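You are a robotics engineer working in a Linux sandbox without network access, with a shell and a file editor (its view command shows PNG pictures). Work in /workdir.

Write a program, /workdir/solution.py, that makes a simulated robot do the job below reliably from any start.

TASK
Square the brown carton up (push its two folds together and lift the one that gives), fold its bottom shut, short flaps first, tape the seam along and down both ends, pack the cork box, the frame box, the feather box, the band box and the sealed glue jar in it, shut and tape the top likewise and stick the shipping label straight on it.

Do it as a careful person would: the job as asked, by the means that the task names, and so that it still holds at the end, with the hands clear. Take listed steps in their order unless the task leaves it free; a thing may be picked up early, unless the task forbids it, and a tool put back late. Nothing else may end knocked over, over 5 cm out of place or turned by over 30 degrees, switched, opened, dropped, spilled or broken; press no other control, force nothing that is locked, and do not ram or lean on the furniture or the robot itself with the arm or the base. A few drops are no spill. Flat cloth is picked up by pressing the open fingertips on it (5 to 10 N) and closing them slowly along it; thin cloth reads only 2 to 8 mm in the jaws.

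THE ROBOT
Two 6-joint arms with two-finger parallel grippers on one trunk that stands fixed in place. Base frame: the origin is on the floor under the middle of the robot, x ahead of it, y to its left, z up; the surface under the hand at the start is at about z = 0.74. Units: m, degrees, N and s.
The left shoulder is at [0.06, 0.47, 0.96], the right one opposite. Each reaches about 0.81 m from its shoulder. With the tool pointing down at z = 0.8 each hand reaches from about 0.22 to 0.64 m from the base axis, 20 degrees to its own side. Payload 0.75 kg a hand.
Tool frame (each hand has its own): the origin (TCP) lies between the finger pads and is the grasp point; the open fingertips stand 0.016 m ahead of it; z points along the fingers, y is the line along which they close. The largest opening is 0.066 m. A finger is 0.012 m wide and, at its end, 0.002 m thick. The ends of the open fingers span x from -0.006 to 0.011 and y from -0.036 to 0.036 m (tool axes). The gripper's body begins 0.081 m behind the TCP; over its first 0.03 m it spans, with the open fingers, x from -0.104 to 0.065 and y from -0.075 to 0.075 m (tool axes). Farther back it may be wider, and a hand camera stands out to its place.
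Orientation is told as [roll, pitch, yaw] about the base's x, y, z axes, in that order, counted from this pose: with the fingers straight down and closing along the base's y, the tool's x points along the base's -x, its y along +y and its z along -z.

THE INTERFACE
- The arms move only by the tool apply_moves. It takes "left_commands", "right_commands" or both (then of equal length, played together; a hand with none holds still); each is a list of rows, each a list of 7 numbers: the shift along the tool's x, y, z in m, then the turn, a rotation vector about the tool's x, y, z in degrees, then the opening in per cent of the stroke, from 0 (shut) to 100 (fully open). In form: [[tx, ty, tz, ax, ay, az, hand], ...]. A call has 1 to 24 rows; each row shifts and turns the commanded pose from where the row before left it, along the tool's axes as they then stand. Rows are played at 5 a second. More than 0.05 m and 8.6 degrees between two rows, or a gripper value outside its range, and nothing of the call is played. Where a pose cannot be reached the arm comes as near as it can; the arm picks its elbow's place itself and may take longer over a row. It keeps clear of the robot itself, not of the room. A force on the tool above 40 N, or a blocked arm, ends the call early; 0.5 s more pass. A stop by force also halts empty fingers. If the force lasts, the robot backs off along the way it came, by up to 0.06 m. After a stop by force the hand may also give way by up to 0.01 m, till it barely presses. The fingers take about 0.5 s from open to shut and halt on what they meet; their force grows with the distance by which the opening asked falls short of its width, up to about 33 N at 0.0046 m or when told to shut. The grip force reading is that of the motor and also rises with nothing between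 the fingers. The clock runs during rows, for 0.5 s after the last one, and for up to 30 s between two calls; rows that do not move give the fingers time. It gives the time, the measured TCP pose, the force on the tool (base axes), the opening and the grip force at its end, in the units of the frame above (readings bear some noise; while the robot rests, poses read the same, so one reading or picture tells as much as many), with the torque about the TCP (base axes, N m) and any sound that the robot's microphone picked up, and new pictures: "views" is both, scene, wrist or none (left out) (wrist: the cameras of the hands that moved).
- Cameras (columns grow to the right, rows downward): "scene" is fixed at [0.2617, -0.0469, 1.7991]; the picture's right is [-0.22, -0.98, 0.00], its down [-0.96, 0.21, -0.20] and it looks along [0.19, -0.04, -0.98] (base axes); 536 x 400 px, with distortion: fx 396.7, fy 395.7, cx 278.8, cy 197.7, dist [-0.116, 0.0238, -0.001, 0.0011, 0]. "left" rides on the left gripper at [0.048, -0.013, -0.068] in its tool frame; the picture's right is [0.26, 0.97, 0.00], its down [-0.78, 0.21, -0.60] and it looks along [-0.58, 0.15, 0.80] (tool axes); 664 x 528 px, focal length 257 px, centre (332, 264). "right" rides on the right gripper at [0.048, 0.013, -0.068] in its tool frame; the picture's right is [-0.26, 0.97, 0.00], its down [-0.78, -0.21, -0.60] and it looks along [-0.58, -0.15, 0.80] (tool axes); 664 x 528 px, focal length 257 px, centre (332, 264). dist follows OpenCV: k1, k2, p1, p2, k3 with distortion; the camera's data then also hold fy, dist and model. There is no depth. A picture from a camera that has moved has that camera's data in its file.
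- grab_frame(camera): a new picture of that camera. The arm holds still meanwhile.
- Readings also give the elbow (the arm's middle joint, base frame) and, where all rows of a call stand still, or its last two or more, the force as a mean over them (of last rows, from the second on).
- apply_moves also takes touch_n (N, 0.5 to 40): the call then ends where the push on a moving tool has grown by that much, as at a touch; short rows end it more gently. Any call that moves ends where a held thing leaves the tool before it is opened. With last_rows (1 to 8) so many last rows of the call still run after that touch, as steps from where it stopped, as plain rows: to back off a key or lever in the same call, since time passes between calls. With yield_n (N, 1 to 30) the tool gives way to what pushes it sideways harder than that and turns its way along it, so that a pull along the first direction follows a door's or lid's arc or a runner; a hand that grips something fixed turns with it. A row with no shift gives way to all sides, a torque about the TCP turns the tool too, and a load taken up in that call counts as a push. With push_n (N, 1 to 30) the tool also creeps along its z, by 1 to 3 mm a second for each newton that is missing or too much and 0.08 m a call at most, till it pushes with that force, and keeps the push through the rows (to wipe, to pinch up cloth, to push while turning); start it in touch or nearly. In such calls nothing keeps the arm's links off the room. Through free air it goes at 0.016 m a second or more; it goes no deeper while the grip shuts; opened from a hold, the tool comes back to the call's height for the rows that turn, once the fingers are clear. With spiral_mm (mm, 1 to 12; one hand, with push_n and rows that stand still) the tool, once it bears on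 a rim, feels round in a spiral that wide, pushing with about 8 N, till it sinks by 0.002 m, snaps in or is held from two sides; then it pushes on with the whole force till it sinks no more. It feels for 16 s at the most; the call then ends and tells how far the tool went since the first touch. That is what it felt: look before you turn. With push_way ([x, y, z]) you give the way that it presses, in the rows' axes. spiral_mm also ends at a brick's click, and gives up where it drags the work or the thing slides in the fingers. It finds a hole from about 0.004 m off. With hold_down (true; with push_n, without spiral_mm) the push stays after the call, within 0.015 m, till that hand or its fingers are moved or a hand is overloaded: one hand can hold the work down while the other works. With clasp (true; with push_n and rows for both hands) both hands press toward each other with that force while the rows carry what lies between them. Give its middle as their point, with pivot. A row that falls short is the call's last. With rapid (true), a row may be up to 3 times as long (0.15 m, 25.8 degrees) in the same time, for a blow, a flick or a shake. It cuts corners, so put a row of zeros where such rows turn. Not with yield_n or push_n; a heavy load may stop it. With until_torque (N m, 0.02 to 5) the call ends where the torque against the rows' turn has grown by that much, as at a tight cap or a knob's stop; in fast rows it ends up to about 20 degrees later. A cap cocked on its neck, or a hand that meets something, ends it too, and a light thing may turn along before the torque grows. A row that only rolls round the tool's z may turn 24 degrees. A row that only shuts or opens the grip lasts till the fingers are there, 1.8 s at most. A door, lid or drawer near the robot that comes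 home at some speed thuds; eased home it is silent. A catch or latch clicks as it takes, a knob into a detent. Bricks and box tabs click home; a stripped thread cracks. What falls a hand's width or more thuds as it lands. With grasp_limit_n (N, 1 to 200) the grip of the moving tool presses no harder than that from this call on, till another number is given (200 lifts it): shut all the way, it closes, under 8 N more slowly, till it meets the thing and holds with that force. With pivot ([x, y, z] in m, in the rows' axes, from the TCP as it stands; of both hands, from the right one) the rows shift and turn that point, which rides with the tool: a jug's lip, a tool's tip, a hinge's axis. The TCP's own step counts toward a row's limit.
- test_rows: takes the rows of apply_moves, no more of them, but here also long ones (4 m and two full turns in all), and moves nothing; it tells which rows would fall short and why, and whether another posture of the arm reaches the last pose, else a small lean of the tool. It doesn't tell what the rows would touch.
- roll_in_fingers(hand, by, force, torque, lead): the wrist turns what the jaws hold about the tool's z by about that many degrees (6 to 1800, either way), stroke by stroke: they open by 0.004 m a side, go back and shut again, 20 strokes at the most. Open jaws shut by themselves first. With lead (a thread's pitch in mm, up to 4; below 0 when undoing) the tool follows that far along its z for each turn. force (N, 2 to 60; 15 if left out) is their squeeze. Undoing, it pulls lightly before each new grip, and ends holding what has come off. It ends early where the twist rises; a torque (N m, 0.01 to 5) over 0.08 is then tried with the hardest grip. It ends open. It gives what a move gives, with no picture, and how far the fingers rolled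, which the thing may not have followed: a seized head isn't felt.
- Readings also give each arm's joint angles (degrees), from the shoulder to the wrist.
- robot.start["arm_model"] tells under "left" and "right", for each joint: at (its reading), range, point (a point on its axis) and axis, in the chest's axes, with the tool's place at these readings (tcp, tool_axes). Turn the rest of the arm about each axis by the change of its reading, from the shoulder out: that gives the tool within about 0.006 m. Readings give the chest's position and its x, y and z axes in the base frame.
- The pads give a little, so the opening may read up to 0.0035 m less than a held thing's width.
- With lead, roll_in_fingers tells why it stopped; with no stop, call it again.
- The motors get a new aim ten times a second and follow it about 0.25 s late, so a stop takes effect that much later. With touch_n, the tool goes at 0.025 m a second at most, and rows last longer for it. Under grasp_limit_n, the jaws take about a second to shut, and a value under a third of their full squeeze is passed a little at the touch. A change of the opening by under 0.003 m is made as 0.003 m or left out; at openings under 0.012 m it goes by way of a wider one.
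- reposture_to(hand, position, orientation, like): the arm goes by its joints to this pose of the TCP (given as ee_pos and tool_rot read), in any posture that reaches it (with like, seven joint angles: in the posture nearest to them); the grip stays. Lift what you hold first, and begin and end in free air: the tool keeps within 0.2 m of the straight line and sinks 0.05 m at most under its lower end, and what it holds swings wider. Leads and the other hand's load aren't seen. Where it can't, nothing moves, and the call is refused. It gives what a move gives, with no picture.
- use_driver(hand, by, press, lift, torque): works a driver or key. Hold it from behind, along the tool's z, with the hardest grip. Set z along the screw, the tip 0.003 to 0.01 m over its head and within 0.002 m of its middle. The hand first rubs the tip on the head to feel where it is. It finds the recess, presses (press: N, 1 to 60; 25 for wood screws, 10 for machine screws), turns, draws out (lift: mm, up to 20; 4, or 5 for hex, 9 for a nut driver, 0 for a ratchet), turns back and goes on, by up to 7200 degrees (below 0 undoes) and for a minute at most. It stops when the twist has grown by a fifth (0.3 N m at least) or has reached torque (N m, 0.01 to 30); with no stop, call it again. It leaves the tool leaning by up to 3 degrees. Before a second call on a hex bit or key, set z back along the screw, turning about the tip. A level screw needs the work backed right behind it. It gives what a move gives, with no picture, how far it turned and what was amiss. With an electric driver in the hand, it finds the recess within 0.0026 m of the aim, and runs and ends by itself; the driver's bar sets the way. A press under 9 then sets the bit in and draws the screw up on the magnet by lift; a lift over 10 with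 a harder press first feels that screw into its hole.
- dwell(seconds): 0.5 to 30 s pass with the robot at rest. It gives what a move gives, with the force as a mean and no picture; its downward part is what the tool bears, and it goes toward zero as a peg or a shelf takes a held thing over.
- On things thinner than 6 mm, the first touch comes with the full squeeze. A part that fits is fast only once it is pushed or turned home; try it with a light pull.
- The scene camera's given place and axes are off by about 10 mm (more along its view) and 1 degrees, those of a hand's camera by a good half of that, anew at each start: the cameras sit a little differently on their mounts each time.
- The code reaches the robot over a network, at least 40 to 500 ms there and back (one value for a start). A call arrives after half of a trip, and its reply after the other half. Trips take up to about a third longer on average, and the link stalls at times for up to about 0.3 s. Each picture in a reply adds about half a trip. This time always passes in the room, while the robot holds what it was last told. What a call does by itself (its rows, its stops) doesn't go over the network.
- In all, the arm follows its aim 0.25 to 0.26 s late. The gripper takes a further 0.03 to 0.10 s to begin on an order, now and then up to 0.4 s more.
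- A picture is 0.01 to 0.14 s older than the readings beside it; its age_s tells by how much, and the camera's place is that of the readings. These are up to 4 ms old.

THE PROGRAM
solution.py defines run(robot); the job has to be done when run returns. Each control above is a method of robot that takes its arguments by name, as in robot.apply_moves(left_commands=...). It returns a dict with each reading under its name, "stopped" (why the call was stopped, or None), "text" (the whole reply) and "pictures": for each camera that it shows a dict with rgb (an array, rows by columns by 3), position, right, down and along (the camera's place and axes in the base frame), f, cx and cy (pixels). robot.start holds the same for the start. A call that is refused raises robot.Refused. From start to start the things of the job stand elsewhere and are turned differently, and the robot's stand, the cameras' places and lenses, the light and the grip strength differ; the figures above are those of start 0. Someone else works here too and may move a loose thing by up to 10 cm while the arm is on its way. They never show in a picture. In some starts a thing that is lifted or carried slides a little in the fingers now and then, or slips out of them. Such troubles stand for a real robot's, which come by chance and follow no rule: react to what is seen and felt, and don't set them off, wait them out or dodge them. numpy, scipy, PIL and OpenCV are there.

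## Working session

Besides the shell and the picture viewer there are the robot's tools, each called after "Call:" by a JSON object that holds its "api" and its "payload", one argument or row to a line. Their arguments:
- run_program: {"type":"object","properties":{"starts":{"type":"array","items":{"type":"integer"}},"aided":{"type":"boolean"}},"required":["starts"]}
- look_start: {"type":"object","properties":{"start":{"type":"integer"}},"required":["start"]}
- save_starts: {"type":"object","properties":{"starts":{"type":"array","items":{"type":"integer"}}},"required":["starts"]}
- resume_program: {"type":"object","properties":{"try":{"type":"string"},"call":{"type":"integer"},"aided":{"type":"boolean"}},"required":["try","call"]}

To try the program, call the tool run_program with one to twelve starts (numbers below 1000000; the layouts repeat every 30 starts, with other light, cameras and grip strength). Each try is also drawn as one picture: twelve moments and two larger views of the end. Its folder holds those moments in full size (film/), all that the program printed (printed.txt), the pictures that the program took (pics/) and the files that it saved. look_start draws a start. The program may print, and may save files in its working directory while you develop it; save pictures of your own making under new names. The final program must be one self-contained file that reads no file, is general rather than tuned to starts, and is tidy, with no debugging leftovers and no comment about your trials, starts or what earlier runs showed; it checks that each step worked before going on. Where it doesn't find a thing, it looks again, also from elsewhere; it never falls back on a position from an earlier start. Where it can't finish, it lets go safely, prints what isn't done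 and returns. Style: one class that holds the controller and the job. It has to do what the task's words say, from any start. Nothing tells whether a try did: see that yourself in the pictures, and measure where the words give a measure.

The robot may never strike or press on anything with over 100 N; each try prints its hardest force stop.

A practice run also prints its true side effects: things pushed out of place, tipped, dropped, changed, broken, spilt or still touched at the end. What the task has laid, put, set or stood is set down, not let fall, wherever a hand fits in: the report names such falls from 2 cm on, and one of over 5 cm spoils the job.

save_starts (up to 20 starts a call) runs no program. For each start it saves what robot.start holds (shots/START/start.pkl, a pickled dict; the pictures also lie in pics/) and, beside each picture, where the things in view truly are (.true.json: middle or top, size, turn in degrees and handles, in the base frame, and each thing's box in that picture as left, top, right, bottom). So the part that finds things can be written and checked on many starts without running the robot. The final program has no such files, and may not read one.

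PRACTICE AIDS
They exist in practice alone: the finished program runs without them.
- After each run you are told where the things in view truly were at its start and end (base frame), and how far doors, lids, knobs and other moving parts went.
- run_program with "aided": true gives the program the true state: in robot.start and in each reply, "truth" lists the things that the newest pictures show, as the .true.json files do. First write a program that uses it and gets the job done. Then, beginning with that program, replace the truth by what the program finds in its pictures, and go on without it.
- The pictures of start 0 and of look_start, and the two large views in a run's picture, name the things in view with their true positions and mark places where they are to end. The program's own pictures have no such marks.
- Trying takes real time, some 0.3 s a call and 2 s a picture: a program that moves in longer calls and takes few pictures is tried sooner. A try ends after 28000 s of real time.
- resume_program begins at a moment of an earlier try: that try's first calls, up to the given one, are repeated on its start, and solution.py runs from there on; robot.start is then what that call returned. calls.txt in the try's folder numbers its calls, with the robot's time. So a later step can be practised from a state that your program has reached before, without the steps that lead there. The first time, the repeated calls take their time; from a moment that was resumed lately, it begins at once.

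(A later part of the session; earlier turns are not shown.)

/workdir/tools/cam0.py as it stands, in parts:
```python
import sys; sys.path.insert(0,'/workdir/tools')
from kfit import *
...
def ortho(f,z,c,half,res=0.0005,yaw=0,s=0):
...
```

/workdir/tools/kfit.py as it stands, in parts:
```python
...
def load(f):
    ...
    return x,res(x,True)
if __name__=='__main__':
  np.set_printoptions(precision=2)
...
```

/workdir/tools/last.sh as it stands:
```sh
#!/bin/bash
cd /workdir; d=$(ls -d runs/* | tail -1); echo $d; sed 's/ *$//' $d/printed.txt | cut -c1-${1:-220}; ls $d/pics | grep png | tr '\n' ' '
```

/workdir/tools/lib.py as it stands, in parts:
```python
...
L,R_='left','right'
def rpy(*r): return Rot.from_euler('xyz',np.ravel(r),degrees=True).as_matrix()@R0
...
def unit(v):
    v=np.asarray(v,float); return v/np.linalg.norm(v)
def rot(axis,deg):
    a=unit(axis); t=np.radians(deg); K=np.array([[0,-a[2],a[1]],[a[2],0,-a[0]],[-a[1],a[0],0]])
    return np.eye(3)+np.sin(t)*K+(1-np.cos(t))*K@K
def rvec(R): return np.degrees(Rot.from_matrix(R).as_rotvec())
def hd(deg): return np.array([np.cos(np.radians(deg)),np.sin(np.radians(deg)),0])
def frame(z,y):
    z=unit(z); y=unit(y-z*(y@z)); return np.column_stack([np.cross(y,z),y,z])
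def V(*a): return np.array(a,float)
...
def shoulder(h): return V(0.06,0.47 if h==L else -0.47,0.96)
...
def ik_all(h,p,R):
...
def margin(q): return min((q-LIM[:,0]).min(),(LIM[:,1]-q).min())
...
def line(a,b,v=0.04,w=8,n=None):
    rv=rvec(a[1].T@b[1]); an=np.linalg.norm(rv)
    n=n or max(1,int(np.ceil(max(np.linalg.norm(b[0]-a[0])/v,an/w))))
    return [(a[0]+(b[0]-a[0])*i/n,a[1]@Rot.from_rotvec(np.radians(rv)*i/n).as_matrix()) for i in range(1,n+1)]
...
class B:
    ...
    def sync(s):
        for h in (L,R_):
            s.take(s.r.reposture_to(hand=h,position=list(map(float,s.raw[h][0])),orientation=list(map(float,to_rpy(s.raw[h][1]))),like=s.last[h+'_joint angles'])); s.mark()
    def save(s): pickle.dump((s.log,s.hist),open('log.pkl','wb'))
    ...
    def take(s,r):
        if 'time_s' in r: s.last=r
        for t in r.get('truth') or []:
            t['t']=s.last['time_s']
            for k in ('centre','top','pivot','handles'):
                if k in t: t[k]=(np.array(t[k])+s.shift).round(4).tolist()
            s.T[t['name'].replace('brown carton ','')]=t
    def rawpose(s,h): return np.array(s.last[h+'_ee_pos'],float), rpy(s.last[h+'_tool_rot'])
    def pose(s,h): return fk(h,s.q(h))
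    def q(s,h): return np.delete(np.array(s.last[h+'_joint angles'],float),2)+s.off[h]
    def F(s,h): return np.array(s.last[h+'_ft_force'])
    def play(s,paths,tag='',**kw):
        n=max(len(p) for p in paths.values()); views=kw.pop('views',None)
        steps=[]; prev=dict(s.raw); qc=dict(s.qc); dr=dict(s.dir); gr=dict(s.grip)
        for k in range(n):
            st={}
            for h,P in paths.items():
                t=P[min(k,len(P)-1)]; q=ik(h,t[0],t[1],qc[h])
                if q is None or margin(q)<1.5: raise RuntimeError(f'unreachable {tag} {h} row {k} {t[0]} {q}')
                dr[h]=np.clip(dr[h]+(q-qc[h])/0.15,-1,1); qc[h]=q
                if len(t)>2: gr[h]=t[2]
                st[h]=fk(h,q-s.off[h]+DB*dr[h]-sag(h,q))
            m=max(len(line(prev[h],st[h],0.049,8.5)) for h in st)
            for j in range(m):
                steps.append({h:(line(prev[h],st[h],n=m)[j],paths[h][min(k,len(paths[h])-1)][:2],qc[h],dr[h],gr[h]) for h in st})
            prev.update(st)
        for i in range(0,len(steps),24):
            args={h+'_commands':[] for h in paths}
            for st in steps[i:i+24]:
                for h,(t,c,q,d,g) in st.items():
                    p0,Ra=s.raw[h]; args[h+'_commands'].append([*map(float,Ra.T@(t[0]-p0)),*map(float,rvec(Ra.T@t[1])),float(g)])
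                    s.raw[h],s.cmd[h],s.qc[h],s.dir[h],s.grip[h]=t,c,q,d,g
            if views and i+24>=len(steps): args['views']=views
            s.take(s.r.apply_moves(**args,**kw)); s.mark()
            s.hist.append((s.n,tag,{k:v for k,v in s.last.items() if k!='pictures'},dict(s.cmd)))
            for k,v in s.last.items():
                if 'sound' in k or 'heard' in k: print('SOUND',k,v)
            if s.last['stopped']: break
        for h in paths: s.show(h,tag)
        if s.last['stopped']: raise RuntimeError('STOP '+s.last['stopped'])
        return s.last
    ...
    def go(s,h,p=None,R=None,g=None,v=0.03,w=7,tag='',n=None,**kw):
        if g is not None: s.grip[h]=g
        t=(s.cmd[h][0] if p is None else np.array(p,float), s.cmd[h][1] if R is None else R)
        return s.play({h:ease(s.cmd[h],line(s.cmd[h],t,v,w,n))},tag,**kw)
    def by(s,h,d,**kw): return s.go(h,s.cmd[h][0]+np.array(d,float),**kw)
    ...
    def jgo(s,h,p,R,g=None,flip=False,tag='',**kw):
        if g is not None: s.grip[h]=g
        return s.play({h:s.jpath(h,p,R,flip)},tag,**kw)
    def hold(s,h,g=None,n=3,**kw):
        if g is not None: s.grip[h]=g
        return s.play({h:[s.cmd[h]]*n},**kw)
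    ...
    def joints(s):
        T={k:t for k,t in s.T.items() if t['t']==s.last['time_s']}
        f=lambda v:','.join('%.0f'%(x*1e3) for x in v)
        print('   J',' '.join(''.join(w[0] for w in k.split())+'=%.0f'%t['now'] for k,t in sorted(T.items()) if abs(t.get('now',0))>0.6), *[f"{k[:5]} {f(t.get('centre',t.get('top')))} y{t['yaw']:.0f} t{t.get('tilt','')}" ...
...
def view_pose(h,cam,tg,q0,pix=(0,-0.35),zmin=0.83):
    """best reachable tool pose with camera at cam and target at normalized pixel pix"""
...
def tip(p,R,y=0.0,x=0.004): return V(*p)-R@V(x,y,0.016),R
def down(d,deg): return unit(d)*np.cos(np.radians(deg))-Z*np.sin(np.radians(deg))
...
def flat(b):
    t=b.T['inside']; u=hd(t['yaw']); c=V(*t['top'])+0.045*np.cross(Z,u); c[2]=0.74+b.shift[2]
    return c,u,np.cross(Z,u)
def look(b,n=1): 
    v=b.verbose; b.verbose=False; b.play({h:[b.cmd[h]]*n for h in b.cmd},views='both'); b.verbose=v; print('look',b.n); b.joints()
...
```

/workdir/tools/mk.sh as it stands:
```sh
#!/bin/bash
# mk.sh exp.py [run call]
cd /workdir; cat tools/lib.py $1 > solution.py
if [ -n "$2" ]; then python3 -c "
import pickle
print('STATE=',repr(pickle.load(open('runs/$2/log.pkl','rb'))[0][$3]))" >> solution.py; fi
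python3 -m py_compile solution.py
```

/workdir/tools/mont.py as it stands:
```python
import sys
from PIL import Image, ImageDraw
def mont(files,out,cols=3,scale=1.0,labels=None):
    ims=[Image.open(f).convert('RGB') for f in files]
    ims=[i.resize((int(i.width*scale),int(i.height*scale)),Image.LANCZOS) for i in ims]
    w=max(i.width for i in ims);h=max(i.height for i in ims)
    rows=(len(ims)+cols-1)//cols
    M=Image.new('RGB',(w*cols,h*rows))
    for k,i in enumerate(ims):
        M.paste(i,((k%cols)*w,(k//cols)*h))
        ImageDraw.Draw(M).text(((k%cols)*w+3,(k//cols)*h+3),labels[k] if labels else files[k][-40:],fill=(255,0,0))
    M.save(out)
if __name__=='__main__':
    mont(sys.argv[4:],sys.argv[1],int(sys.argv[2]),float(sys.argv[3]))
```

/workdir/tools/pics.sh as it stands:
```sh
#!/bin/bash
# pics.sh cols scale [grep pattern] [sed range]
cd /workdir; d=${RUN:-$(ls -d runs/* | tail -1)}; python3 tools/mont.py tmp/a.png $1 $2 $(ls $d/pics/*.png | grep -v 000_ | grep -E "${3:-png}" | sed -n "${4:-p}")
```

View /workdir/tmp/a.png

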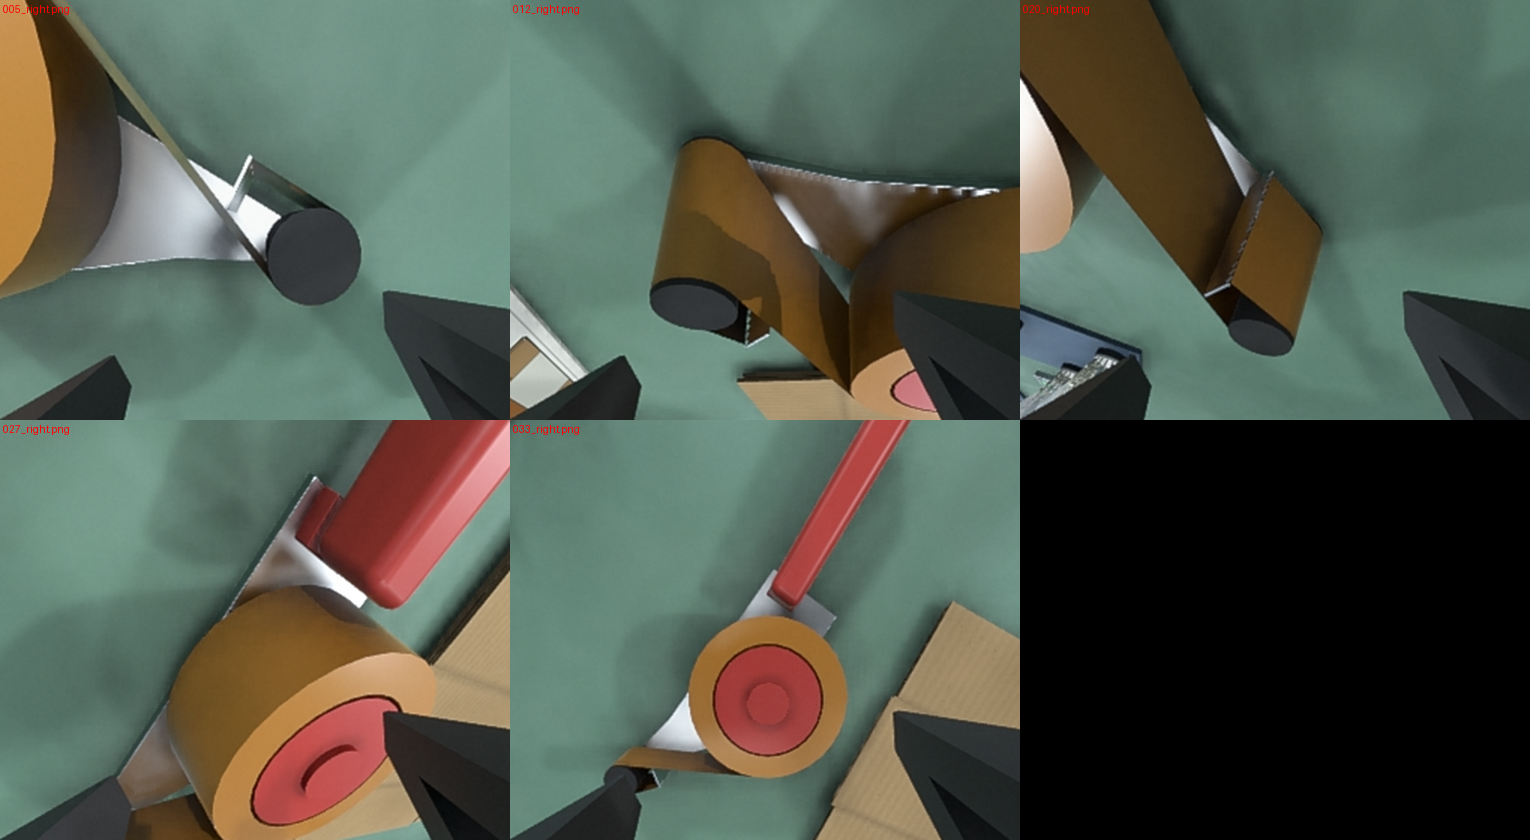

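```bash
cd /workdir && cat tools/cam0.py | head -40; cat > tools/lay.py <<'E'
import json,glob,pickle,sys,numpy as np,cv2
sys.path.insert(0,'/workdir/tools')
from lib import *
def truth(s):
    T={}
    for f in glob.glob(f'/workdir/shots/{s}/pics/*.true.json'):
        for t in json.load(open(f))['things']: T[t['name'].replace('brown carton ','')]=t
    return T
def project(c,P):
    R=np.array([c['right'],c['down'],c['along']]); q=(P-np.array(c['position']))@R.T
    x=q[...,0]/q[...,2]; y=q[...,1]/q[...,2]; d=c.get('dist') or [0]*5; r=x*x+y*y; k=1+d[0]*r+d[1]*r*r+d[4]*r**3
    return np.stack([c['f']*(x*k+2*d[2]*x*y+d[3]*(r+2*x*x))+c['cx'],c.get('fy',c['f'])*(y*k+d[2]*(r+2*y*y)+2*d[3]*x*y)+c['cy']],-1)
if __name__=='__main__':
    ims=[]
    for s in range(30):
        st=pickle.load(open(f'/workdir/shots/{s}/start.pkl','rb')); c=st['pictures']['scene']; S=0.004
        xs=np.arange(0.85,0.05,-S); ys=np.arange(0.55,-0.73,-S)
        P=np.stack([*np.meshgrid(xs,ys,indexing='ij'),np.full((len(xs),len(ys)),0.745)],-1); uv=project(c,P).astype('f4')
        im=cv2.remap(np.array(c['rgb'],'u1'),uv[...,0],uv[...,1],cv2.INTER_LINEAR)
        px=lambda p:(int((0.55-p[1])/S),int((0.85-p[0])/S))
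        for h in (L,R_): cv2.circle(im,px(shoulder(h)),int(0.6/S),(255,255,0))
        cv2.drawMarker(im,px((0.4,0)),(255,0,0),markerSize=8); cv2.putText(im,str(s),(3,14),0,0.5,(255,0,0),2); ims.append(im)
    cv2.imwrite('/workdir/tmp/a.png',np.vstack([np.hstack(ims[i:i+5]) for i in range(0,30,5)])[...,::-1])
E
python3 tools/lay.py
```

```text
import sys; sys.path.insert(0,'/workdir/tools')
from kfit import *
import cv2
CAL=pickle.load(open('/workdir/tmp/cal.pkl','rb'))
def truecam(f,s=0):
    h=L if 'left' in f else R_; p=json.load(open(f.replace('.png','.json')))
    U,_,Vt=np.linalg.svd(np.column_stack([p['right'],p['down'],p['along']])); Q=U@Vt
    R=Q@MR[h].T; t=V(*p['position'])-R@MP[h]
    q=max(ik_all(h,t,R),key=lambda q:-abs(q[3])); c=CAL[s,h]
    t,R=fk(h,q+c['x'][:6]+c['x'][12:18]*fkv(h,q[None])[2][0])
    return t+R@c['mp'],R@c['mR']
def proj(cam,P):
    v=(np.asarray(P,float)-cam[0])@cam[1]; return v[...,:2]/v[...,2:]*257.3+(331.5,263.5)
def ortho(f,z,c,half,res=0.0005,yaw=0,s=0):
    g=np.arange(-half[0],half[0],res); k=np.arange(-half[1],half[1],res)
    P=V(c[0],c[1],z)+g[None,:,None]*hd(yaw)-k[:,None,None]*hd(yaw+90)
    u=proj(truecam(f,s),P).astype(np.float32)
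    im=cv2.remap(cv2.imread(f),u,None,cv2.INTER_CUBIC)
    for a in np.arange(-.2,.2,.02):
        x=int(round((a+half[0])/res)); cv2.line(im,(x,0),(x,8),(0,255,255)); cv2.putText(im,f'{a*1e3:.0f}',(x-10,20),0,.35,(0,255,255))
        y=int(round((-a+half[1])/res)); cv2.line(im,(0,y),(8,y),(0,255,255)); cv2.putText(im,f'{a*1e3:.0f}',(10,y+4),0,.35,(0,255,255))
        for b in np.arange(-.2,.2,.02): cv2.circle(im,(x,int(round((-b+half[1])/res))),1,(0,255,255),-1)
    return imTraceback (most recent call last):
  File "/workdir/tools/lay.py", line 18, in <module>
    P=np.stack([*np.meshgrid(xs,ys,indexing='ij'),np.full((len(xs),len(ys)),0.745)],-1); uv=project(c,P).astype('f4')
                                                                                            ~~~~~~~^^^^^
  File "/workdir/tools/lay.py", line 11, in project
    x=q[...,0]/q[...,2]; y=q[...,1]/q[...,2]; d=c.get('dist') or [0]*5; r=x*x+y*y; k=1+d[0]*r+d[1]*r*r+d[4]*r**3
                                                ^^^^^^^^^^^^^^^^^^^^^^
ValueError: The truth value of an array with more than one element is ambiguous. Use a.any() or a.all()
```

View /workdir/tmp/a.png

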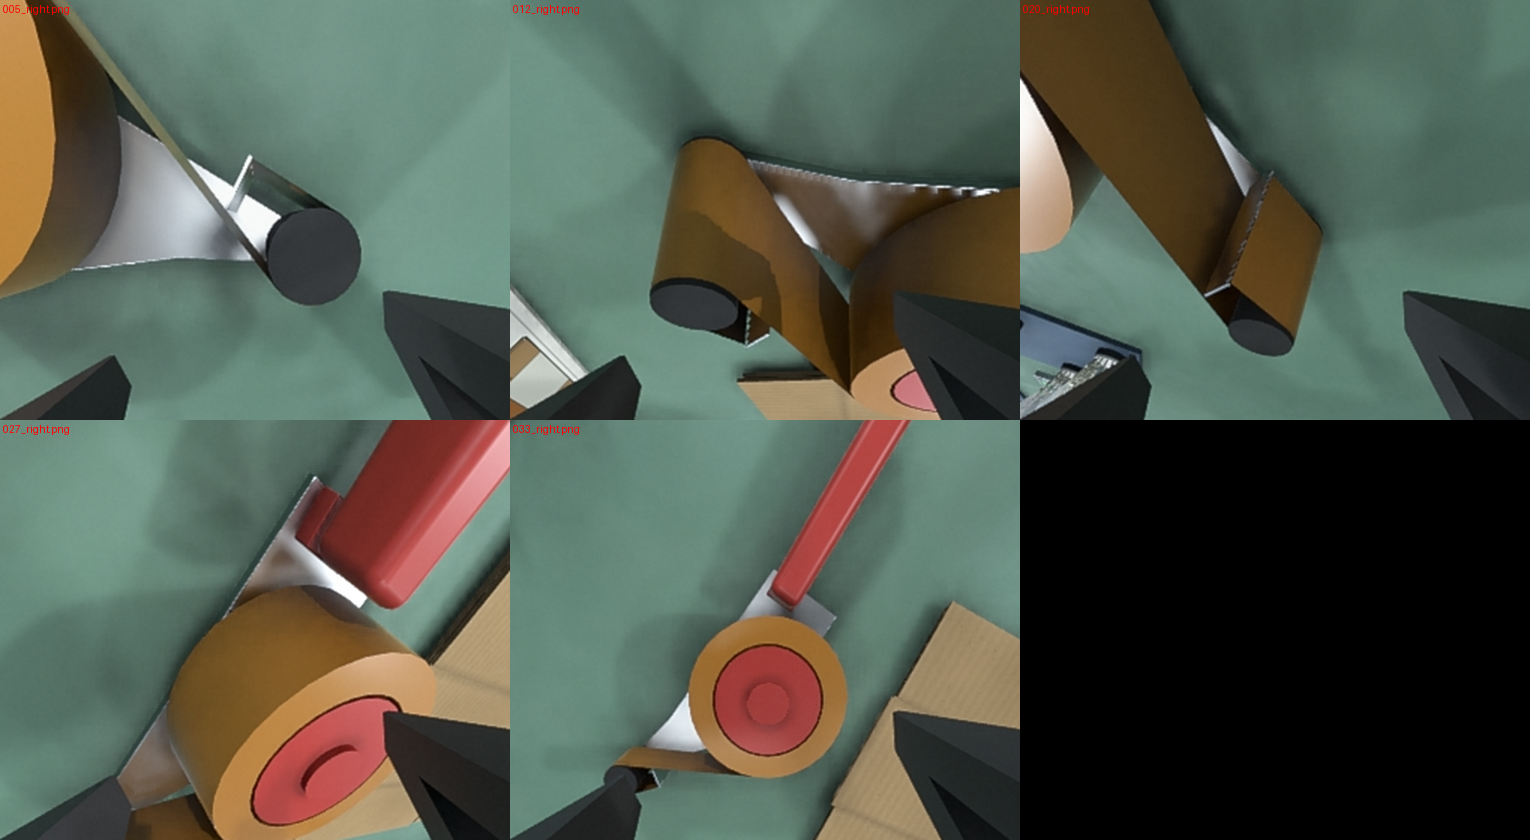

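```bash
cd /workdir && sed -i "s/d=c.get('dist') or \[0\]\*5/d=c.get('dist',[0]*5)/" tools/lay.py && python3 tools/lay.py && python3 - <<'E'
import sys; sys.path.insert(0,'tools')
from cam0 import *
c=V(0.4807,-0.5217,0)+hd(13)*0.1+hd(103)*-0.02
im=ortho('runs/016_start0/pics/005_right.png',0.742+0.054,c,(0.07,0.06),0.0002,13)
cv2.imwrite('tmp/b.png',im)
E
```

```text
(no output)
```

View /workdir/tmp/a.png

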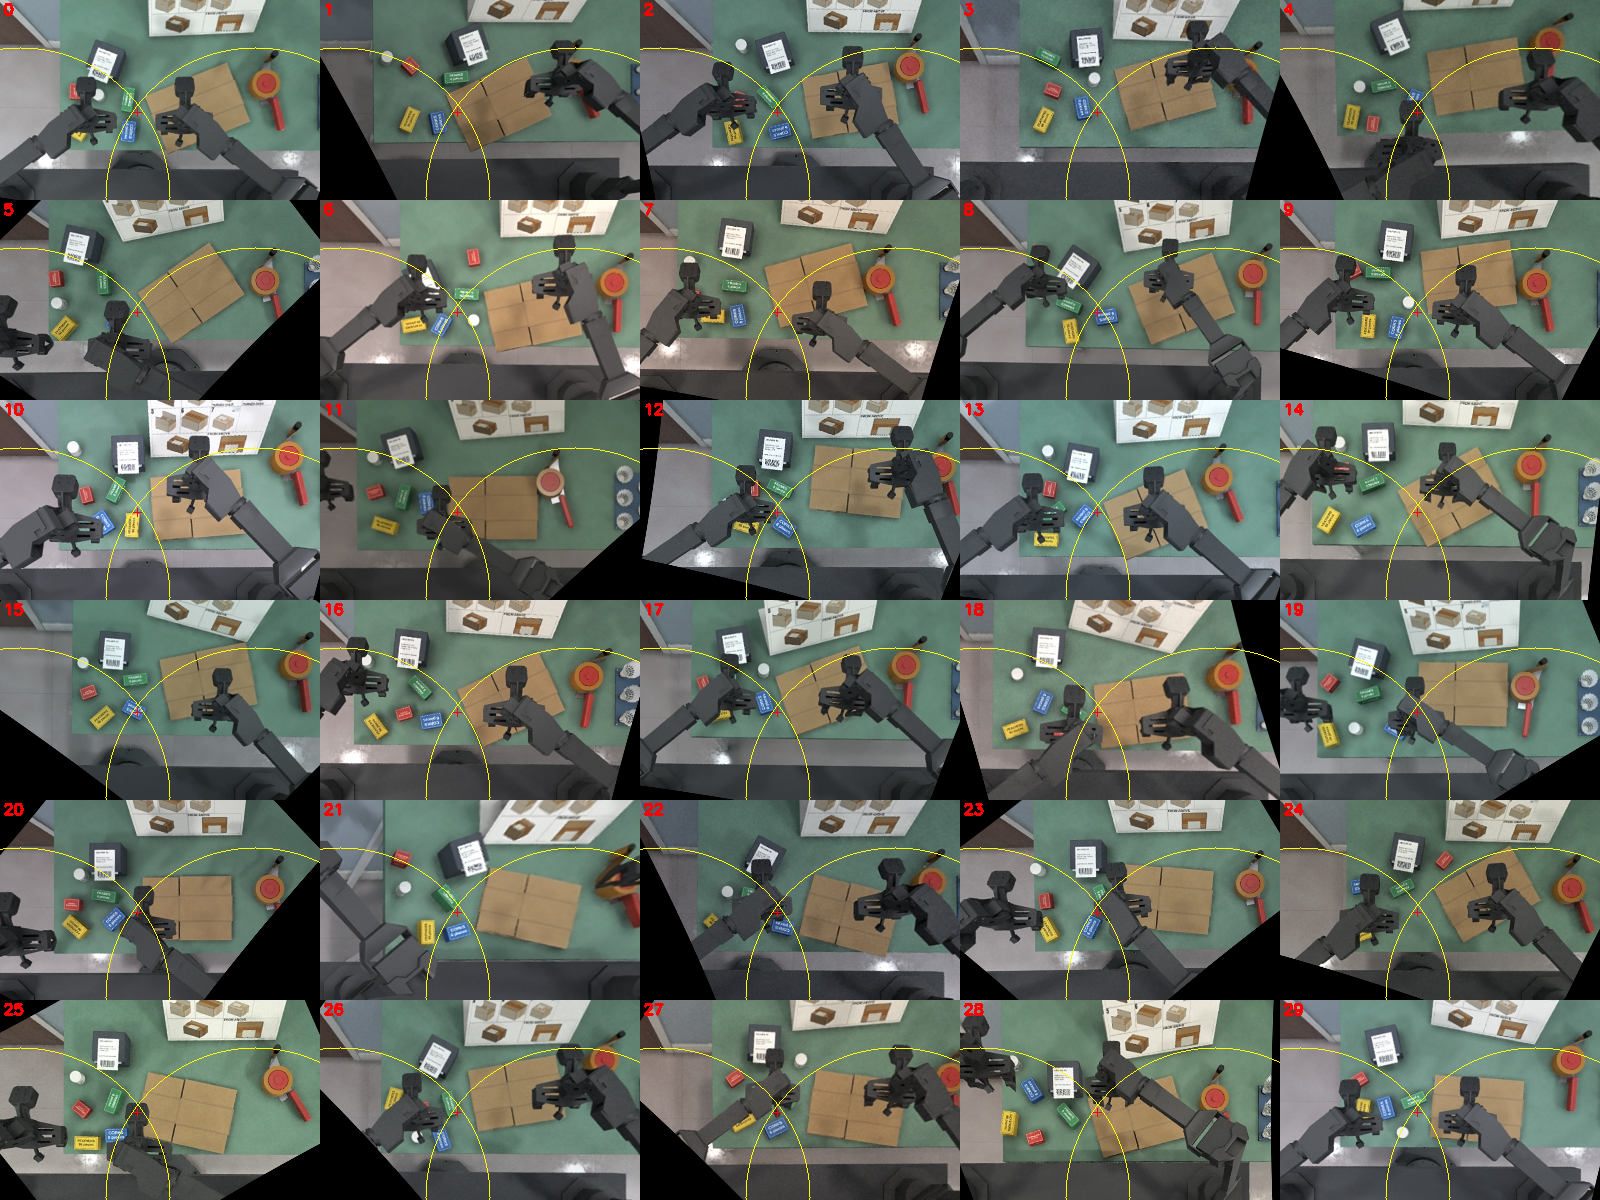

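View /workdir/tmp/b.png

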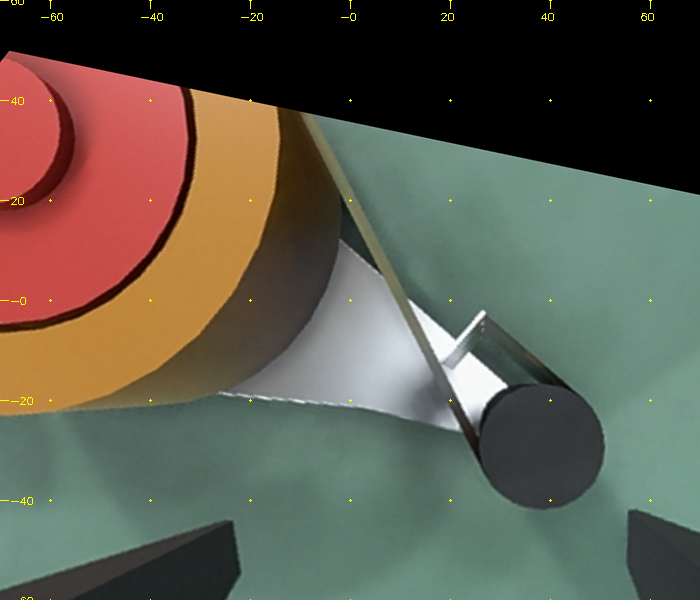

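```bash
cd /workdir && cat >> tools/lib.py <<'E'
GC=V(-0.1405,0.0495,0); GH=V(-0.2295,0.0315,0)
def gun_true(b,near):
    """true pose (roller centre, axes a b c) of the gun from the truth, nearest to the axes 'near'"""
    t=b.T['red tape gun']; c=V(*t['centre']); d=unit(V(*t['handles'][0])-c)
    R1=Rot.align_vectors([d],[near@unit(GH-GC)])[0].as_matrix()@near
    def cost(k):
        G=rot(d,k)@R1
        return (np.degrees(np.arccos(G[2,2]))-t['tilt'])**2+0.002*k*k
    G=rot(d,min(np.arange(-60,60,.5),key=cost))@R1
    return c-G@GC,G
def gun_axes(t,lam):
    a=-Z*np.cos(np.radians(lam))-t*np.sin(np.radians(lam)); c=np.cross(Z,t)
    return np.column_stack([a,np.cross(c,a),c])
def gtool(b,P,G): return V(*P)+G@b.gp,G@b.gR
def gshow(b,tag=''):
    p,R=b.pose(R_); G=R@b.gR.T; P=p-G@b.gp; Gc=b.cmd[R_][1]@b.gR.T; Pc=b.cmd[R_][0]-Gc@b.gp
    Pt,Gt=gun_true(b,G); f=lambda v:','.join('%.0f'%x for x in v)
    print(b.n,tag,'cmd',f(Pc*1e3),'meas-cmd',f((P-Pc)*1e3),'true-meas',f((Pt-P)*1e3),'slip',f(rvec(G.T@Gt)),'dq',f(b.q(R_)-b.qc[R_]),'F',f(b.F(R_)),'M',b.last['right_moment'],'g %.1f'%(b.last['right_grip_width']*1e3),'' if b.T['red tape gun']['t']==b.last['time_s'] else 'OLD')
def gun_pick(b,a0=-0.188,el=54,dz=0.0):
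    t=b.T['red tape gun']; G=rot(Z,t['yaw']); P=V(*t['centre'])-G@GC
    b.gp=V(a0,0.0315,dz); b.gR=frame(down(X,el),Y); b.gun0=(P,G)
    p,R=gtool(b,P,G)
    b.jgo(R_,p+0.09*Z,R,g=70,flip=None); b.go(R_,p,v=0.015); b.hold(R_,0,4); gshow(b,'grip')
    b.by(R_,0.05*Z,v=0.01); gshow(b); b.by(R_,0.2*Z); gshow(b)
E
cat > exp/e10.py <<'E'
def main(b):
    b.verbose=False
    b.jgo(R_,V(0.35,-0.6,1.05),rpy(0,0,0),views='both')
    gun_pick(b); print(b.q(R_))
    t=-X; G=gun_axes(t,35); P=V(0.53,-0.29,0.755+0.0125)
    b.jgo(R_,*gtool(b,P+0.08*Z,G),flip=None); print(b.q(R_))
    b.jgo(L,*view_pose(L,[0.45,-0.05,0.9],[0.47,-0.29,0.8],b.q(L),zmin=0.81),flip=None); look(b); gshow(b)
    for dz in (0.04,0.02,0.01,0,-0.01,-0.02):
        b.go(R_,*gtool(b,P+dz*Z,G),v=0.01); gshow(b)
    look(b); print(b.last['text'][-200:],list(b.T))
    for i in range(5):
        b.by(R_,0.025*t,v=0.005); gshow(b); b.joints()
    look(b)
    for i in range(3):
        b.by(R_,0.025*Z,v=0.005); gshow(b); b.joints()
    look(b); print(list(b.T))
E
tools/mk.sh exp/e10.py
```

```text
(no output)
```

Call:
{"api": "run_program", "payload": {
  "starts": [0],
  "aided": true
}}

```text
start 0: the program ran to its end; ended at 51 s after 26 calls; force stops 0; side effects: order gun is still touched; picture: runs/017_start0/film.png
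truly, at the start (base frame, m): brown carton middle [0.39, -0.174, 0.742], turned -68.0 degrees; cork box middle [0.325, 0.031, 0.753], turned 174.0 degrees; brown carton inside top [0.348, -0.191, 0.818], turned -68.0 degrees; frame box middle [0.448, 0.032, 0.76], turned 171.0 degrees; feather box middle [0.336, 0.216, 0.755], turned 150.0 degrees; band box middle [0.481, 0.24, 0.754], turned 179.0 degrees; sealed glue jar middle [0.467, 0.149, 0.759], turned -27.0 degrees; shipping label middle [0.568, 0.125, 0.815], turned -110.0 degrees; brown carton left bottom flap middle [0.3, -0.178, 0.748], turned to 0.0 degrees (shut 90.0, open 0.0); brown carton left wall middle [0.378, -0.146, 0.748], turned to 2.0 degrees (shut 90.0, open 0.0); brown carton front bottom flap middle [0.307, -0.208, 0.742], turned to 0.0 degrees (shut 90.0, open 0.0); brown carton left top flap middle [0.457, -0.115, 0.748], turned to 0.0 degrees (shut 90.0, open 0.0); brown carton front top flap middle [0.472, -0.141, 0.742], turned to 0.0 degrees (shut 90.0, open 0.0); brown carton back bottom flap middle [0.363, -0.347, 0.751], turned to 0.0 degrees (shut 90.0, open 0.0); brown carton back wall middle [0.446, -0.313, 0.751], turned to 178.0 degrees (shut 90.0, open 0.0); label feeder middle [0.593, 0.116, 0.777], turned -110.0 degrees
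truly, at the end (base frame, m): cork box middle [0.325, 0.031, 0.753], turned 174.0 degrees; brown carton inside top [0.348, -0.191, 0.818], turned -68.0 degrees; frame box middle [0.448, 0.032, 0.76], turned 171.0 degrees; feather box middle [0.336, 0.216, 0.755], turned 150.0 degrees; band box middle [0.481, 0.24, 0.754], turned 179.0 degrees; sealed glue jar middle [0.467, 0.149, 0.759], turned -27.0 degrees; shipping label middle [0.568, 0.125, 0.815], turned -110.0 degrees; red tape gun middle [0.356, -0.291, 0.966], turned 3.0 degrees; brown carton left top flap middle [0.457, -0.115, 0.748], turned to 0.0 degrees (shut 90.0, open 0.0); brown carton front top flap middle [0.472, -0.141, 0.742], turned to -0.0 degrees (shut 90.0, open 0.0); brown carton left wall middle [0.378, -0.146, 0.748], turned to 2.0 degrees (shut 90.0, open 0.0); brown carton left bottom flap middle [0.3, -0.178, 0.748], turned to 0.0 degrees (shut 90.0, open 0.0); brown carton back top flap middle [0.528, -0.28, 0.751], turned to 0.4 degrees (shut 90.0, open 0.0); brown carton front bottom flap middle [0.307, -0.208, 0.742], turned to 0.0 degrees (shut 90.0, open 0.0); brown carton back wall middle [0.446, -0.313, 0.751], turned to 178.0 degrees (shut 90.0, open 0.0); brown carton back bottom flap middle [0.363, -0.347, 0.751], turned to 0.0 degrees (shut 90.0, open 0.0)
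truly, parts that move: brown carton left bottom flap turns from 90 (shut) to 0 (open) degrees: 0 at the start, 0 to 0 on the way, 0 at the end; brown carton left wall turns from 90 (shut) to 0 (open) degrees: 2 at the start, 2 to 2 on the way, 2 at the end; brown carton front bottom flap turns from 90 (shut) to 0 (open) degrees: 0 at the start, 0 to 0 on the way, 0 at the end; brown carton left top flap turns from 90 (shut) to 0 (open) degrees: 0 at the start, 0 to 0 on the way, 0 at the end; brown carton front top flap turns from 90 (shut) to 0 (open) degrees: 0 at the start, 0 to 0 on the way, -0 at the end; brown carton back bottom flap turns from 90 (shut) to 0 (open) degrees: 0 at the start, 0 to 0 on the way, 0 at the end; brown carton back wall turns from 90 (shut) to 0 (open) degrees: 178 at the start, 178 to 178 on the way, 178 at the end; brown carton right bottom flap turns from 90 (shut) to 0 (open) degrees: -0 at the start, -0 to -0 on the way, -0 at the end
```

```bash
cd /workdir && tools/last.sh 200; tools/pics.sh 2 1 left
```

```text
runs/017_start0
4 grip cmd 629,-538,771 meas-cmd -0,8,-5 true-meas -1,-4,5 slip -2,-0,-1 dq 1,1,-0,-1,1,1 F -4,0,4 M [-0.18, -0.28, -0.25] g 21.8
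5  cmd 629,-538,821 meas-cmd -5,10,-12 true-meas -1,-2,-1 slip -0,2,-0 dq 1,1,1,-0,0,1 F 0,-1,-9 M [0.0, 0.2, 0.02] g 21.8
6  cmd 629,-538,1021 meas-cmd -5,4,-14 true-meas 1,-3,-1 slip -1,2,-0 dq -0,0,1,1,1,-1 F 1,1,-10 M [-0.22, 0.07, -0.07] g 21.8
[-22.29 -11.42 118.95  28.28  47.16 -50.47]
[  3.11   0.28 119.55  72.98  55.96  32.73]
look 9
   J bw=178 lw=2 insid 353,-194,820 y-68 t
9  cmd 530,-290,847 meas-cmd -8,1,-10 true-meas 1,-4,2 slip -3,2,-0 dq -0,1,1,-0,1,0 F 0,-0,-1 M [-0.13, 0.15, -0.04] g 21.8
10  cmd 530,-290,808 meas-cmd -7,2,-7 true-meas 0,-4,2 slip -2,1,-0 dq 0,0,0,-0,0,1 F 0,-1,-0 M [0.09, 0.3, 0.19] g 21.8
11  cmd 530,-290,788 meas-cmd -8,2,-7 true-meas 0,-3,2 slip -2,1,-0 dq 0,0,1,0,-0,0 F -0,0,-1 M [0.1, 0.28, 0.2] g 21.8
12  cmd 530,-290,778 meas-cmd -8,2,-7 true-meas -2,-3,2 slip -2,1,-1 dq 0,0,1,0,-0,1 F -0,-1,-2 M [0.07, 0.25, 0.15] g 21.8
13  cmd 530,-290,768 meas-cmd -6,3,-4 true-meas -1,-4,2 slip -2,1,-1 dq 0,0,1,0,0,-0 F 0,-1,2 M [0.1, 0.08, 0.14] g 21.8
14  cmd 530,-290,758 meas-cmd 3,4,5 true-meas -2,-2,2 slip -1,2,-1 dq 0,-0,0,1,0,-1 F -1,1,8 M [-0.15, -0.4, -0.14] g 21.8
15  cmd 530,-290,747 meas-cmd 9,5,13 true-meas 3,-3,3 slip -0,1,1 dq 0,-1,0,1,0,-2 F 1,-0,11 M [-0.05, -0.71, -0.1] g 21.8
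look 16
   J bw=178 lw=2 insid 354,-197,824 y-68 t
[100.0, -240.0]
right joints allow a turn about the tool's z of: [160.0, -180.0]
chest position: [-0.0003, 0.0001, 0.9601]
chest axes: [[1.0, 0.0, 0.0002], [0.0, 1.0, -0.0001], [-0.0002, 0.0001, 1.0]] ['brown carton', 'cork box', 'inside', 'frame box', 'feather box', 'band box', 'sealed glue jar', 'shipping label', 'left 
17  cmd 505,-290,747 meas-cmd 9,4,12 true-meas 5,-3,6 slip -0,1,2 dq 0,-1,-0,1,0,-2 F 7,-1,2 M [0.26, -0.65, 0.16] g 22.2
   J bw=178 lw=2 insid 354,-197,824 y-68 t
18  cmd 480,-290,747 meas-cmd 8,3,13 true-meas 4,-1,5 slip -1,2,1 dq 0,-1,0,1,0,-1 F 7,-0,2 M [0.26, -0.61, 0.15] g 22.2
   J bw=178 lw=2 insid 354,-197,824 y-68 t
19  cmd 455,-290,747 meas-cmd 9,3,13 true-meas 5,-4,6 slip -2,1,2 dq 0,-1,-0,1,0,-1 F 6,-0,1 M [0.2, -0.64, 0.09] g 22.2
   J bw=178 lw=2 insid 354,-197,824 y-68 t
20  cmd 430,-290,747 meas-cmd 11,4,13 true-meas 6,-3,6 slip -2,1,2 dq 0,-1,-0,1,0,-1 F 5,0,1 M [0.07, -0.72, -0.16] g 22.2
   J bw=178 lw=2 insid 354,-197,824 y-68 t
21  cmd 405,-290,747 meas-cmd 9,4,14 true-meas 5,-3,6 slip -2,2,2 dq 0,-2,-0,-0,0,-1 F 7,-1,1 M [0.12, -0.58, 0.1] g 22.2
   J bw=178 lw=2 insid 354,-195,822 y-68 t
look 22
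   J bw=178 lw=2 insid 354,-195,822 y-68 t
23  cmd 405,-290,772 meas-cmd -7,2,-2 true-meas 4,-1,5 slip -1,2,1 dq 0,-0,0,-1,0,1 F 1,0,-10 M [0.04, 0.19, -0.01] g 21.8
   J bw=178 lw=2 insid 353,-194,820 y-68 t
24  cmd 405,-290,798 meas-cmd -7,3,-2 true-meas 4,-3,5 slip -1,2,1 dq 0,-0,1,-0,0,1 F 0,0,-9 M [-0.09, 0.17, -0.21] g 21.8
   J bw=178 lw=2 insid 353,-194,820 y-68 t
25  cmd 405,-290,822 meas-cmd -7,3,-3 true-meas 4,-3,5 slip -1,2,1 dq 0,-0,0,-0,1,0 F 1,2,-10 M [-0.08, 0.09, -0.2] g 21.8
   J bw=178 lw=2 insid 353,-194,820 y-68 t
look 26
   J bw=178 lw=2 insid 353,-194,820 y-68 t
['brown carton', 'cork box', 'inside', 'frame box', 'feather box', 'band box', 'sealed glue jar', 'shipping label', 'left bottom flap', 'left wall', 'front bottom flap', 'left top flap', 'front top fl

000_left.png 000_right.png 000_scene.png 001_right.png 001_scene.png 012_left.png 012_right.png 012_scene.png 020_left.png 020_right.png 020_scene.png 027_left.png 027_right.png 027_scene.png 032_left.png 032_right.png 032_scene.png 
```

View /workdir/tmp/a.png

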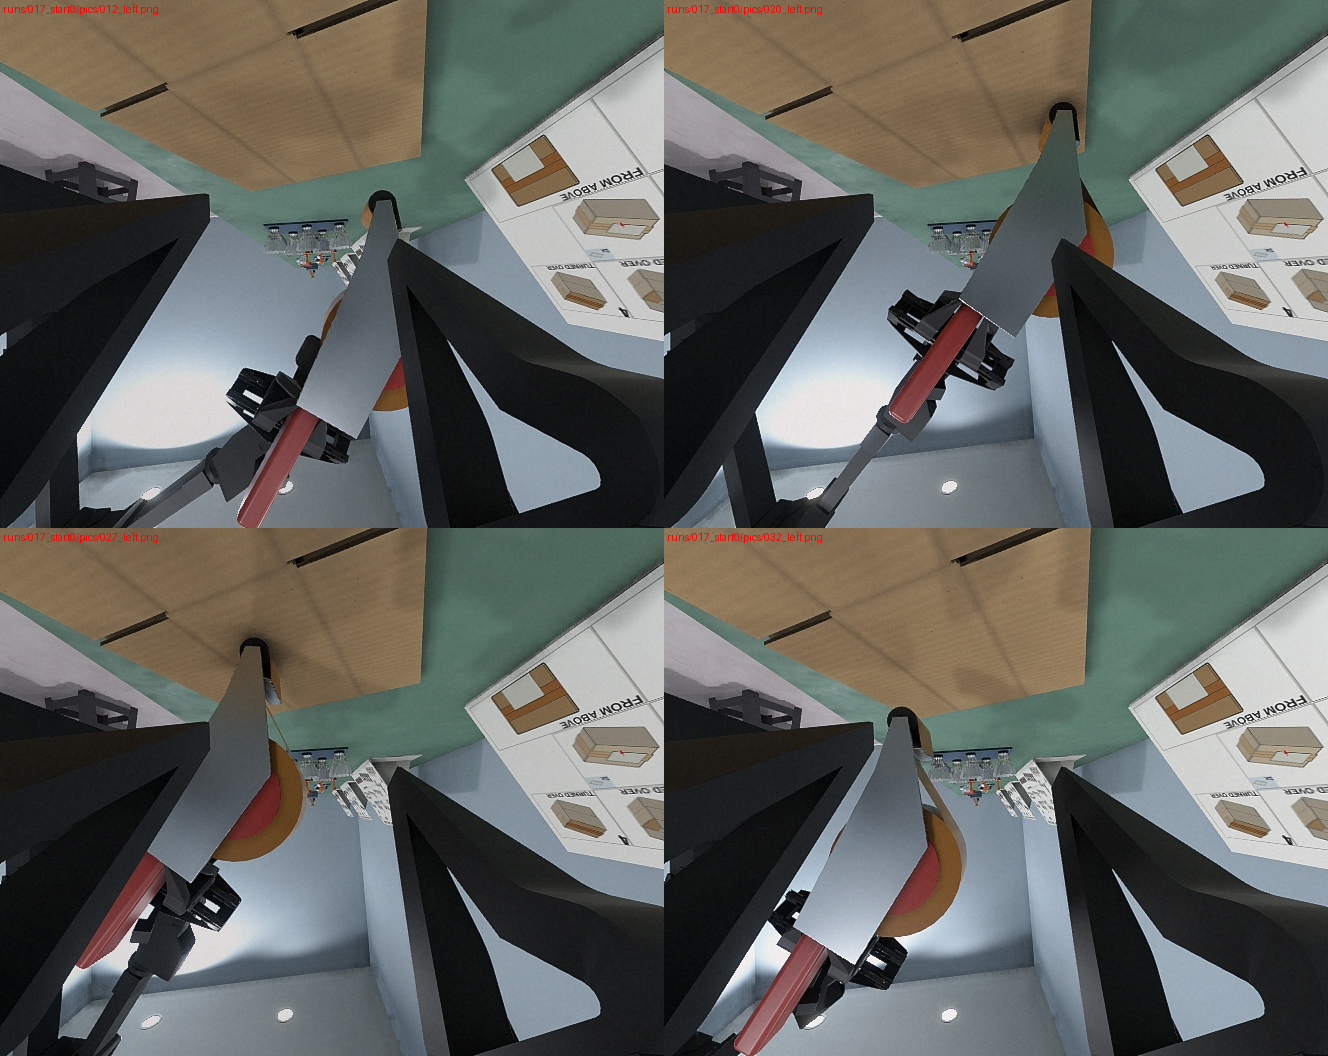

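```bash
cd /workdir
cat >> tools/lib.py <<'E'
def reach(h,p,R,near=None,m=6):
    c=[q for q in ik_all(h,p,R) if margin(q)>m and q[2]>30 and q[4]>8]
    return c[0] if c else None
def grasp_R(h,p,yaw,q0):
    best=None
    for t in range(-45,46,5):
        for k in (0,180):
            R=rot(hd(yaw+90),t)@rpy(0,0,yaw+k); q=reach(h,p,R); q2=reach(h,p+0.08*Z,R)
            if q is None or q2 is None: continue
            c=abs(t)+0.05*abs(q[5])+0.5*max(0,70-q[2])
            if best is None or c<best[0]: best=(c,R)
    return best[1]
def move_good(b,h,name,to,dyaw=0):
    t=b.T[name]; p=V(*t['centre']); p[2]=0.74+b.shift[2]+0.021; R=grasp_R(h,p,t['yaw'],b.q(h))
    b.jgo(h,p+0.08*Z,R,g=100); b.go(h,p,v=0.015); b.hold(h,0,2,grasp_limit_n=12); b.by(h,0.08*Z)
    b.go(h,V(*to,p[2]+0.08),rot(Z,dyaw)@R); b.by(h,-0.08*Z,v=0.015); b.hold(h,100,2,grasp_limit_n=200); b.by(h,0.08*Z)
def tippos(b,h,y=0,x=0.004):
    p,R=b.pose(h); return p+R@V(x,y,0.016)
E
cat > exp/e11.py <<'E'
def main(b):
    b.verbose=False
    move_good(b,L,'cork box',(0.335,0.285)); move_good(b,L,'frame box',(0.42,0.19),-20); b.joints()
    c,u,n=flat(b); fl=c-0.105*u; fr=c+0.256*u; m=(fl+fr)/2
    Rl=frame(down(u,60),n); Rr=frame(down(-u,88),n)
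    b.jgo(L,*tip(fl-0.01*u+0.04*Z,Rl),g=100); b.go(L,*tip(fl-0.008*u+0.006*Z,Rl,x=0.0),v=0.01)
    b.jgo(R_,*tip(fr+0.015*u+0.08*Z,Rr),g=100); b.go(R_,*tip(fr+0.008*u+0.005*Z,Rr,x=0.009),v=0.01)
    b.verbose=True
    b.play({L:line(b.cmd[L],(b.cmd[L][0]+0.013*u,Rl),n=3),R_:line(b.cmd[R_],(b.cmd[R_][0]-0.017*u,Rr),n=3)})
    c0=dict(b.cmd); m1=V(0.39,-0.18,m[2]); N=20
    b.play({h:[(m+(m1-m)*k/N+rot(Z,-42*k/N)@(c0[h][0]-m),rot(Z,-42*k/N)@c0[h][1]) for k in range(1,N+1)] for h in c0}); look(b)
    u=rot(Z,-42)@u
    b.play({L:line(b.cmd[L],(b.cmd[L][0]-0.015*u,b.cmd[L][1]),n=3),R_:line(b.cmd[R_],(b.cmd[R_][0]+0.02*u,b.cmd[R_][1]),n=3)})
    b.by(L,0.06*Z); b.by(R_,0.1*Z); look(b)
E
tools/mk.sh exp/e11.py
```

```text
(no output)
```

Call:
{"api": "run_program", "payload": {
  "starts": [0],
  "aided": true
}}

```text
start 0: the program ran to its end; ended at 34 s after 14 calls; force stops 0; side effects: order frames is still touched; picture: runs/018_start0/film.png
truly, at the start (base frame, m): brown carton middle [0.39, -0.174, 0.742], turned -68.0 degrees; cork box middle [0.325, 0.031, 0.753], turned 174.0 degrees; brown carton inside top [0.348, -0.191, 0.818], turned -68.0 degrees; frame box middle [0.448, 0.032, 0.76], turned 171.0 degrees; feather box middle [0.336, 0.216, 0.755], turned 150.0 degrees; band box middle [0.481, 0.24, 0.754], turned 179.0 degrees; sealed glue jar middle [0.467, 0.149, 0.759], turned -27.0 degrees; shipping label middle [0.568, 0.125, 0.815], turned -110.0 degrees; brown carton left bottom flap middle [0.3, -0.178, 0.748], turned to 0.0 degrees (shut 90.0, open 0.0); brown carton left wall middle [0.378, -0.146, 0.748], turned to 2.0 degrees (shut 90.0, open 0.0); brown carton front bottom flap middle [0.307, -0.208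, 0.742], turned to 0.0 degrees (shut 90.0, open 0.0); brown carton left top flap middle [0.457, -0.115, 0.748], turned to 0.0 degrees (shut 90.0, open 0.0); brown carton front top flap middle [0.472, -0.141, 0.742], turned to 0.0 degrees (shut 90.0, open 0.0); brown carton back bottom flap middle [0.363, -0.347, 0.751], turned to 0.0 degrees (shut 90.0, open 0.0); brown carton back wall middle [0.446, -0.313, 0.751], turned to 178.0 degrees (shut 90.0, open 0.0); label feeder middle [0.593, 0.116, 0.777], turned -110.0 degrees
truly, at the end (base frame, m): brown carton middle [0.39, -0.174, 0.742], turned -68.0 degrees; cork box middle [0.304, 0.12, 0.753], turned 173.0 degrees; brown carton inside top [0.348, -0.191, 0.818], turned -68.0 degrees; frame box middle [0.418, 0.194, 0.793], turned 154.0 degrees; feather box middle [0.333, 0.205, 0.755], turned 155.0 degrees; band box middle [0.481, 0.24, 0.754], turned 179.0 degrees; sealed glue jar middle [0.471, 0.148, 0.759], turned -26.0 degrees; shipping label middle [0.568, 0.125, 0.815], turned -110.0 degrees; label feeder middle [0.593, 0.116, 0.777], turned -110.0 degrees; brown carton left bottom flap middle [0.3, -0.178, 0.748], turned to 0.0 degrees (shut 90.0, open 0.0); brown carton left wall middle [0.378, -0.146, 0.748], turned to 2.0 degrees (shut 90.0, open 0.0); brown carton front bottom flap middle [0.307, -0.208, 0.742], turned to 0.0 degrees (shut 90.0, open 0.0); brown carton left top flap middle [0.457, -0.115, 0.748], turned to 0.0 degrees (shut 90.0, open 0.0); brown carton front top flap middle [0.472, -0.141, 0.742], turned to 0.0 degrees (shut 90.0, open 0.0); brown carton back bottom flap middle [0.363, -0.347, 0.751], turned to 0.0 degrees (shut 90.0, open 0.0); brown carton back wall middle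 [0.446, -0.313, 0.751], turned to 178.0 degrees (shut 90.0, open 0.0)
truly, parts that move: brown carton left bottom flap turns from 90 (shut) to 0 (open) degrees: 0 at the start, 0 to 0 on the way, 0 at the end; brown carton left wall turns from 90 (shut) to 0 (open) degrees: 2 at the start, 2 to 2 on the way, 2 at the end; brown carton front bottom flap turns from 90 (shut) to 0 (open) degrees: 0 at the start, 0 to 0 on the way, 0 at the end; brown carton left top flap turns from 90 (shut) to 0 (open) degrees: 0 at the start, 0 to 0 on the way, 0 at the end; brown carton front top flap turns from 90 (shut) to 0 (open) degrees: 0 at the start, 0 to 0 on the way, 0 at the end; brown carton back bottom flap turns from 90 (shut) to 0 (open) degrees: 0 at the start, 0 to 0 on the way, 0 at the end; brown carton back wall turns from 90 (shut) to 0 (open) degrees: 178 at the start, 178 to 178 on the way, 178 at the end; brown carton back top flap turns from 90 (shut) to 0 (open) degrees: 0 at the start, 0 to 0 on the way, 0 at the end
```

```bash
cd /workdir && tools/last.sh 200; tools/pics.sh 2 1 scene
```

```text
runs/018_start0
ERR RuntimeError('STOP stopped in row 8 (left hand): the held thing left the tool; the commanded pose is now the measured one') [158, 239, 234, 129, 128, 119]

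000_left.png 000_right.png 000_scene.png Traceback (most recent call last):
  File "/workdir/tools/mont.py", line 14, in <module>
    mont(sys.argv[4:],sys.argv[1],int(sys.argv[2]),float(sys.argv[3]))
    ~~~~^^^^^^^^^^^^^^^^^^^^^^^^^^^^^^^^^^^^^^^^^^^^^^^^^^^^^^^^^^^^^^
  File "/workdir/tools/mont.py", line 6, in mont
    w=max(i.width for i in ims);h=max(i.height for i in ims)
ValueError: max() iterable argument is empty
```

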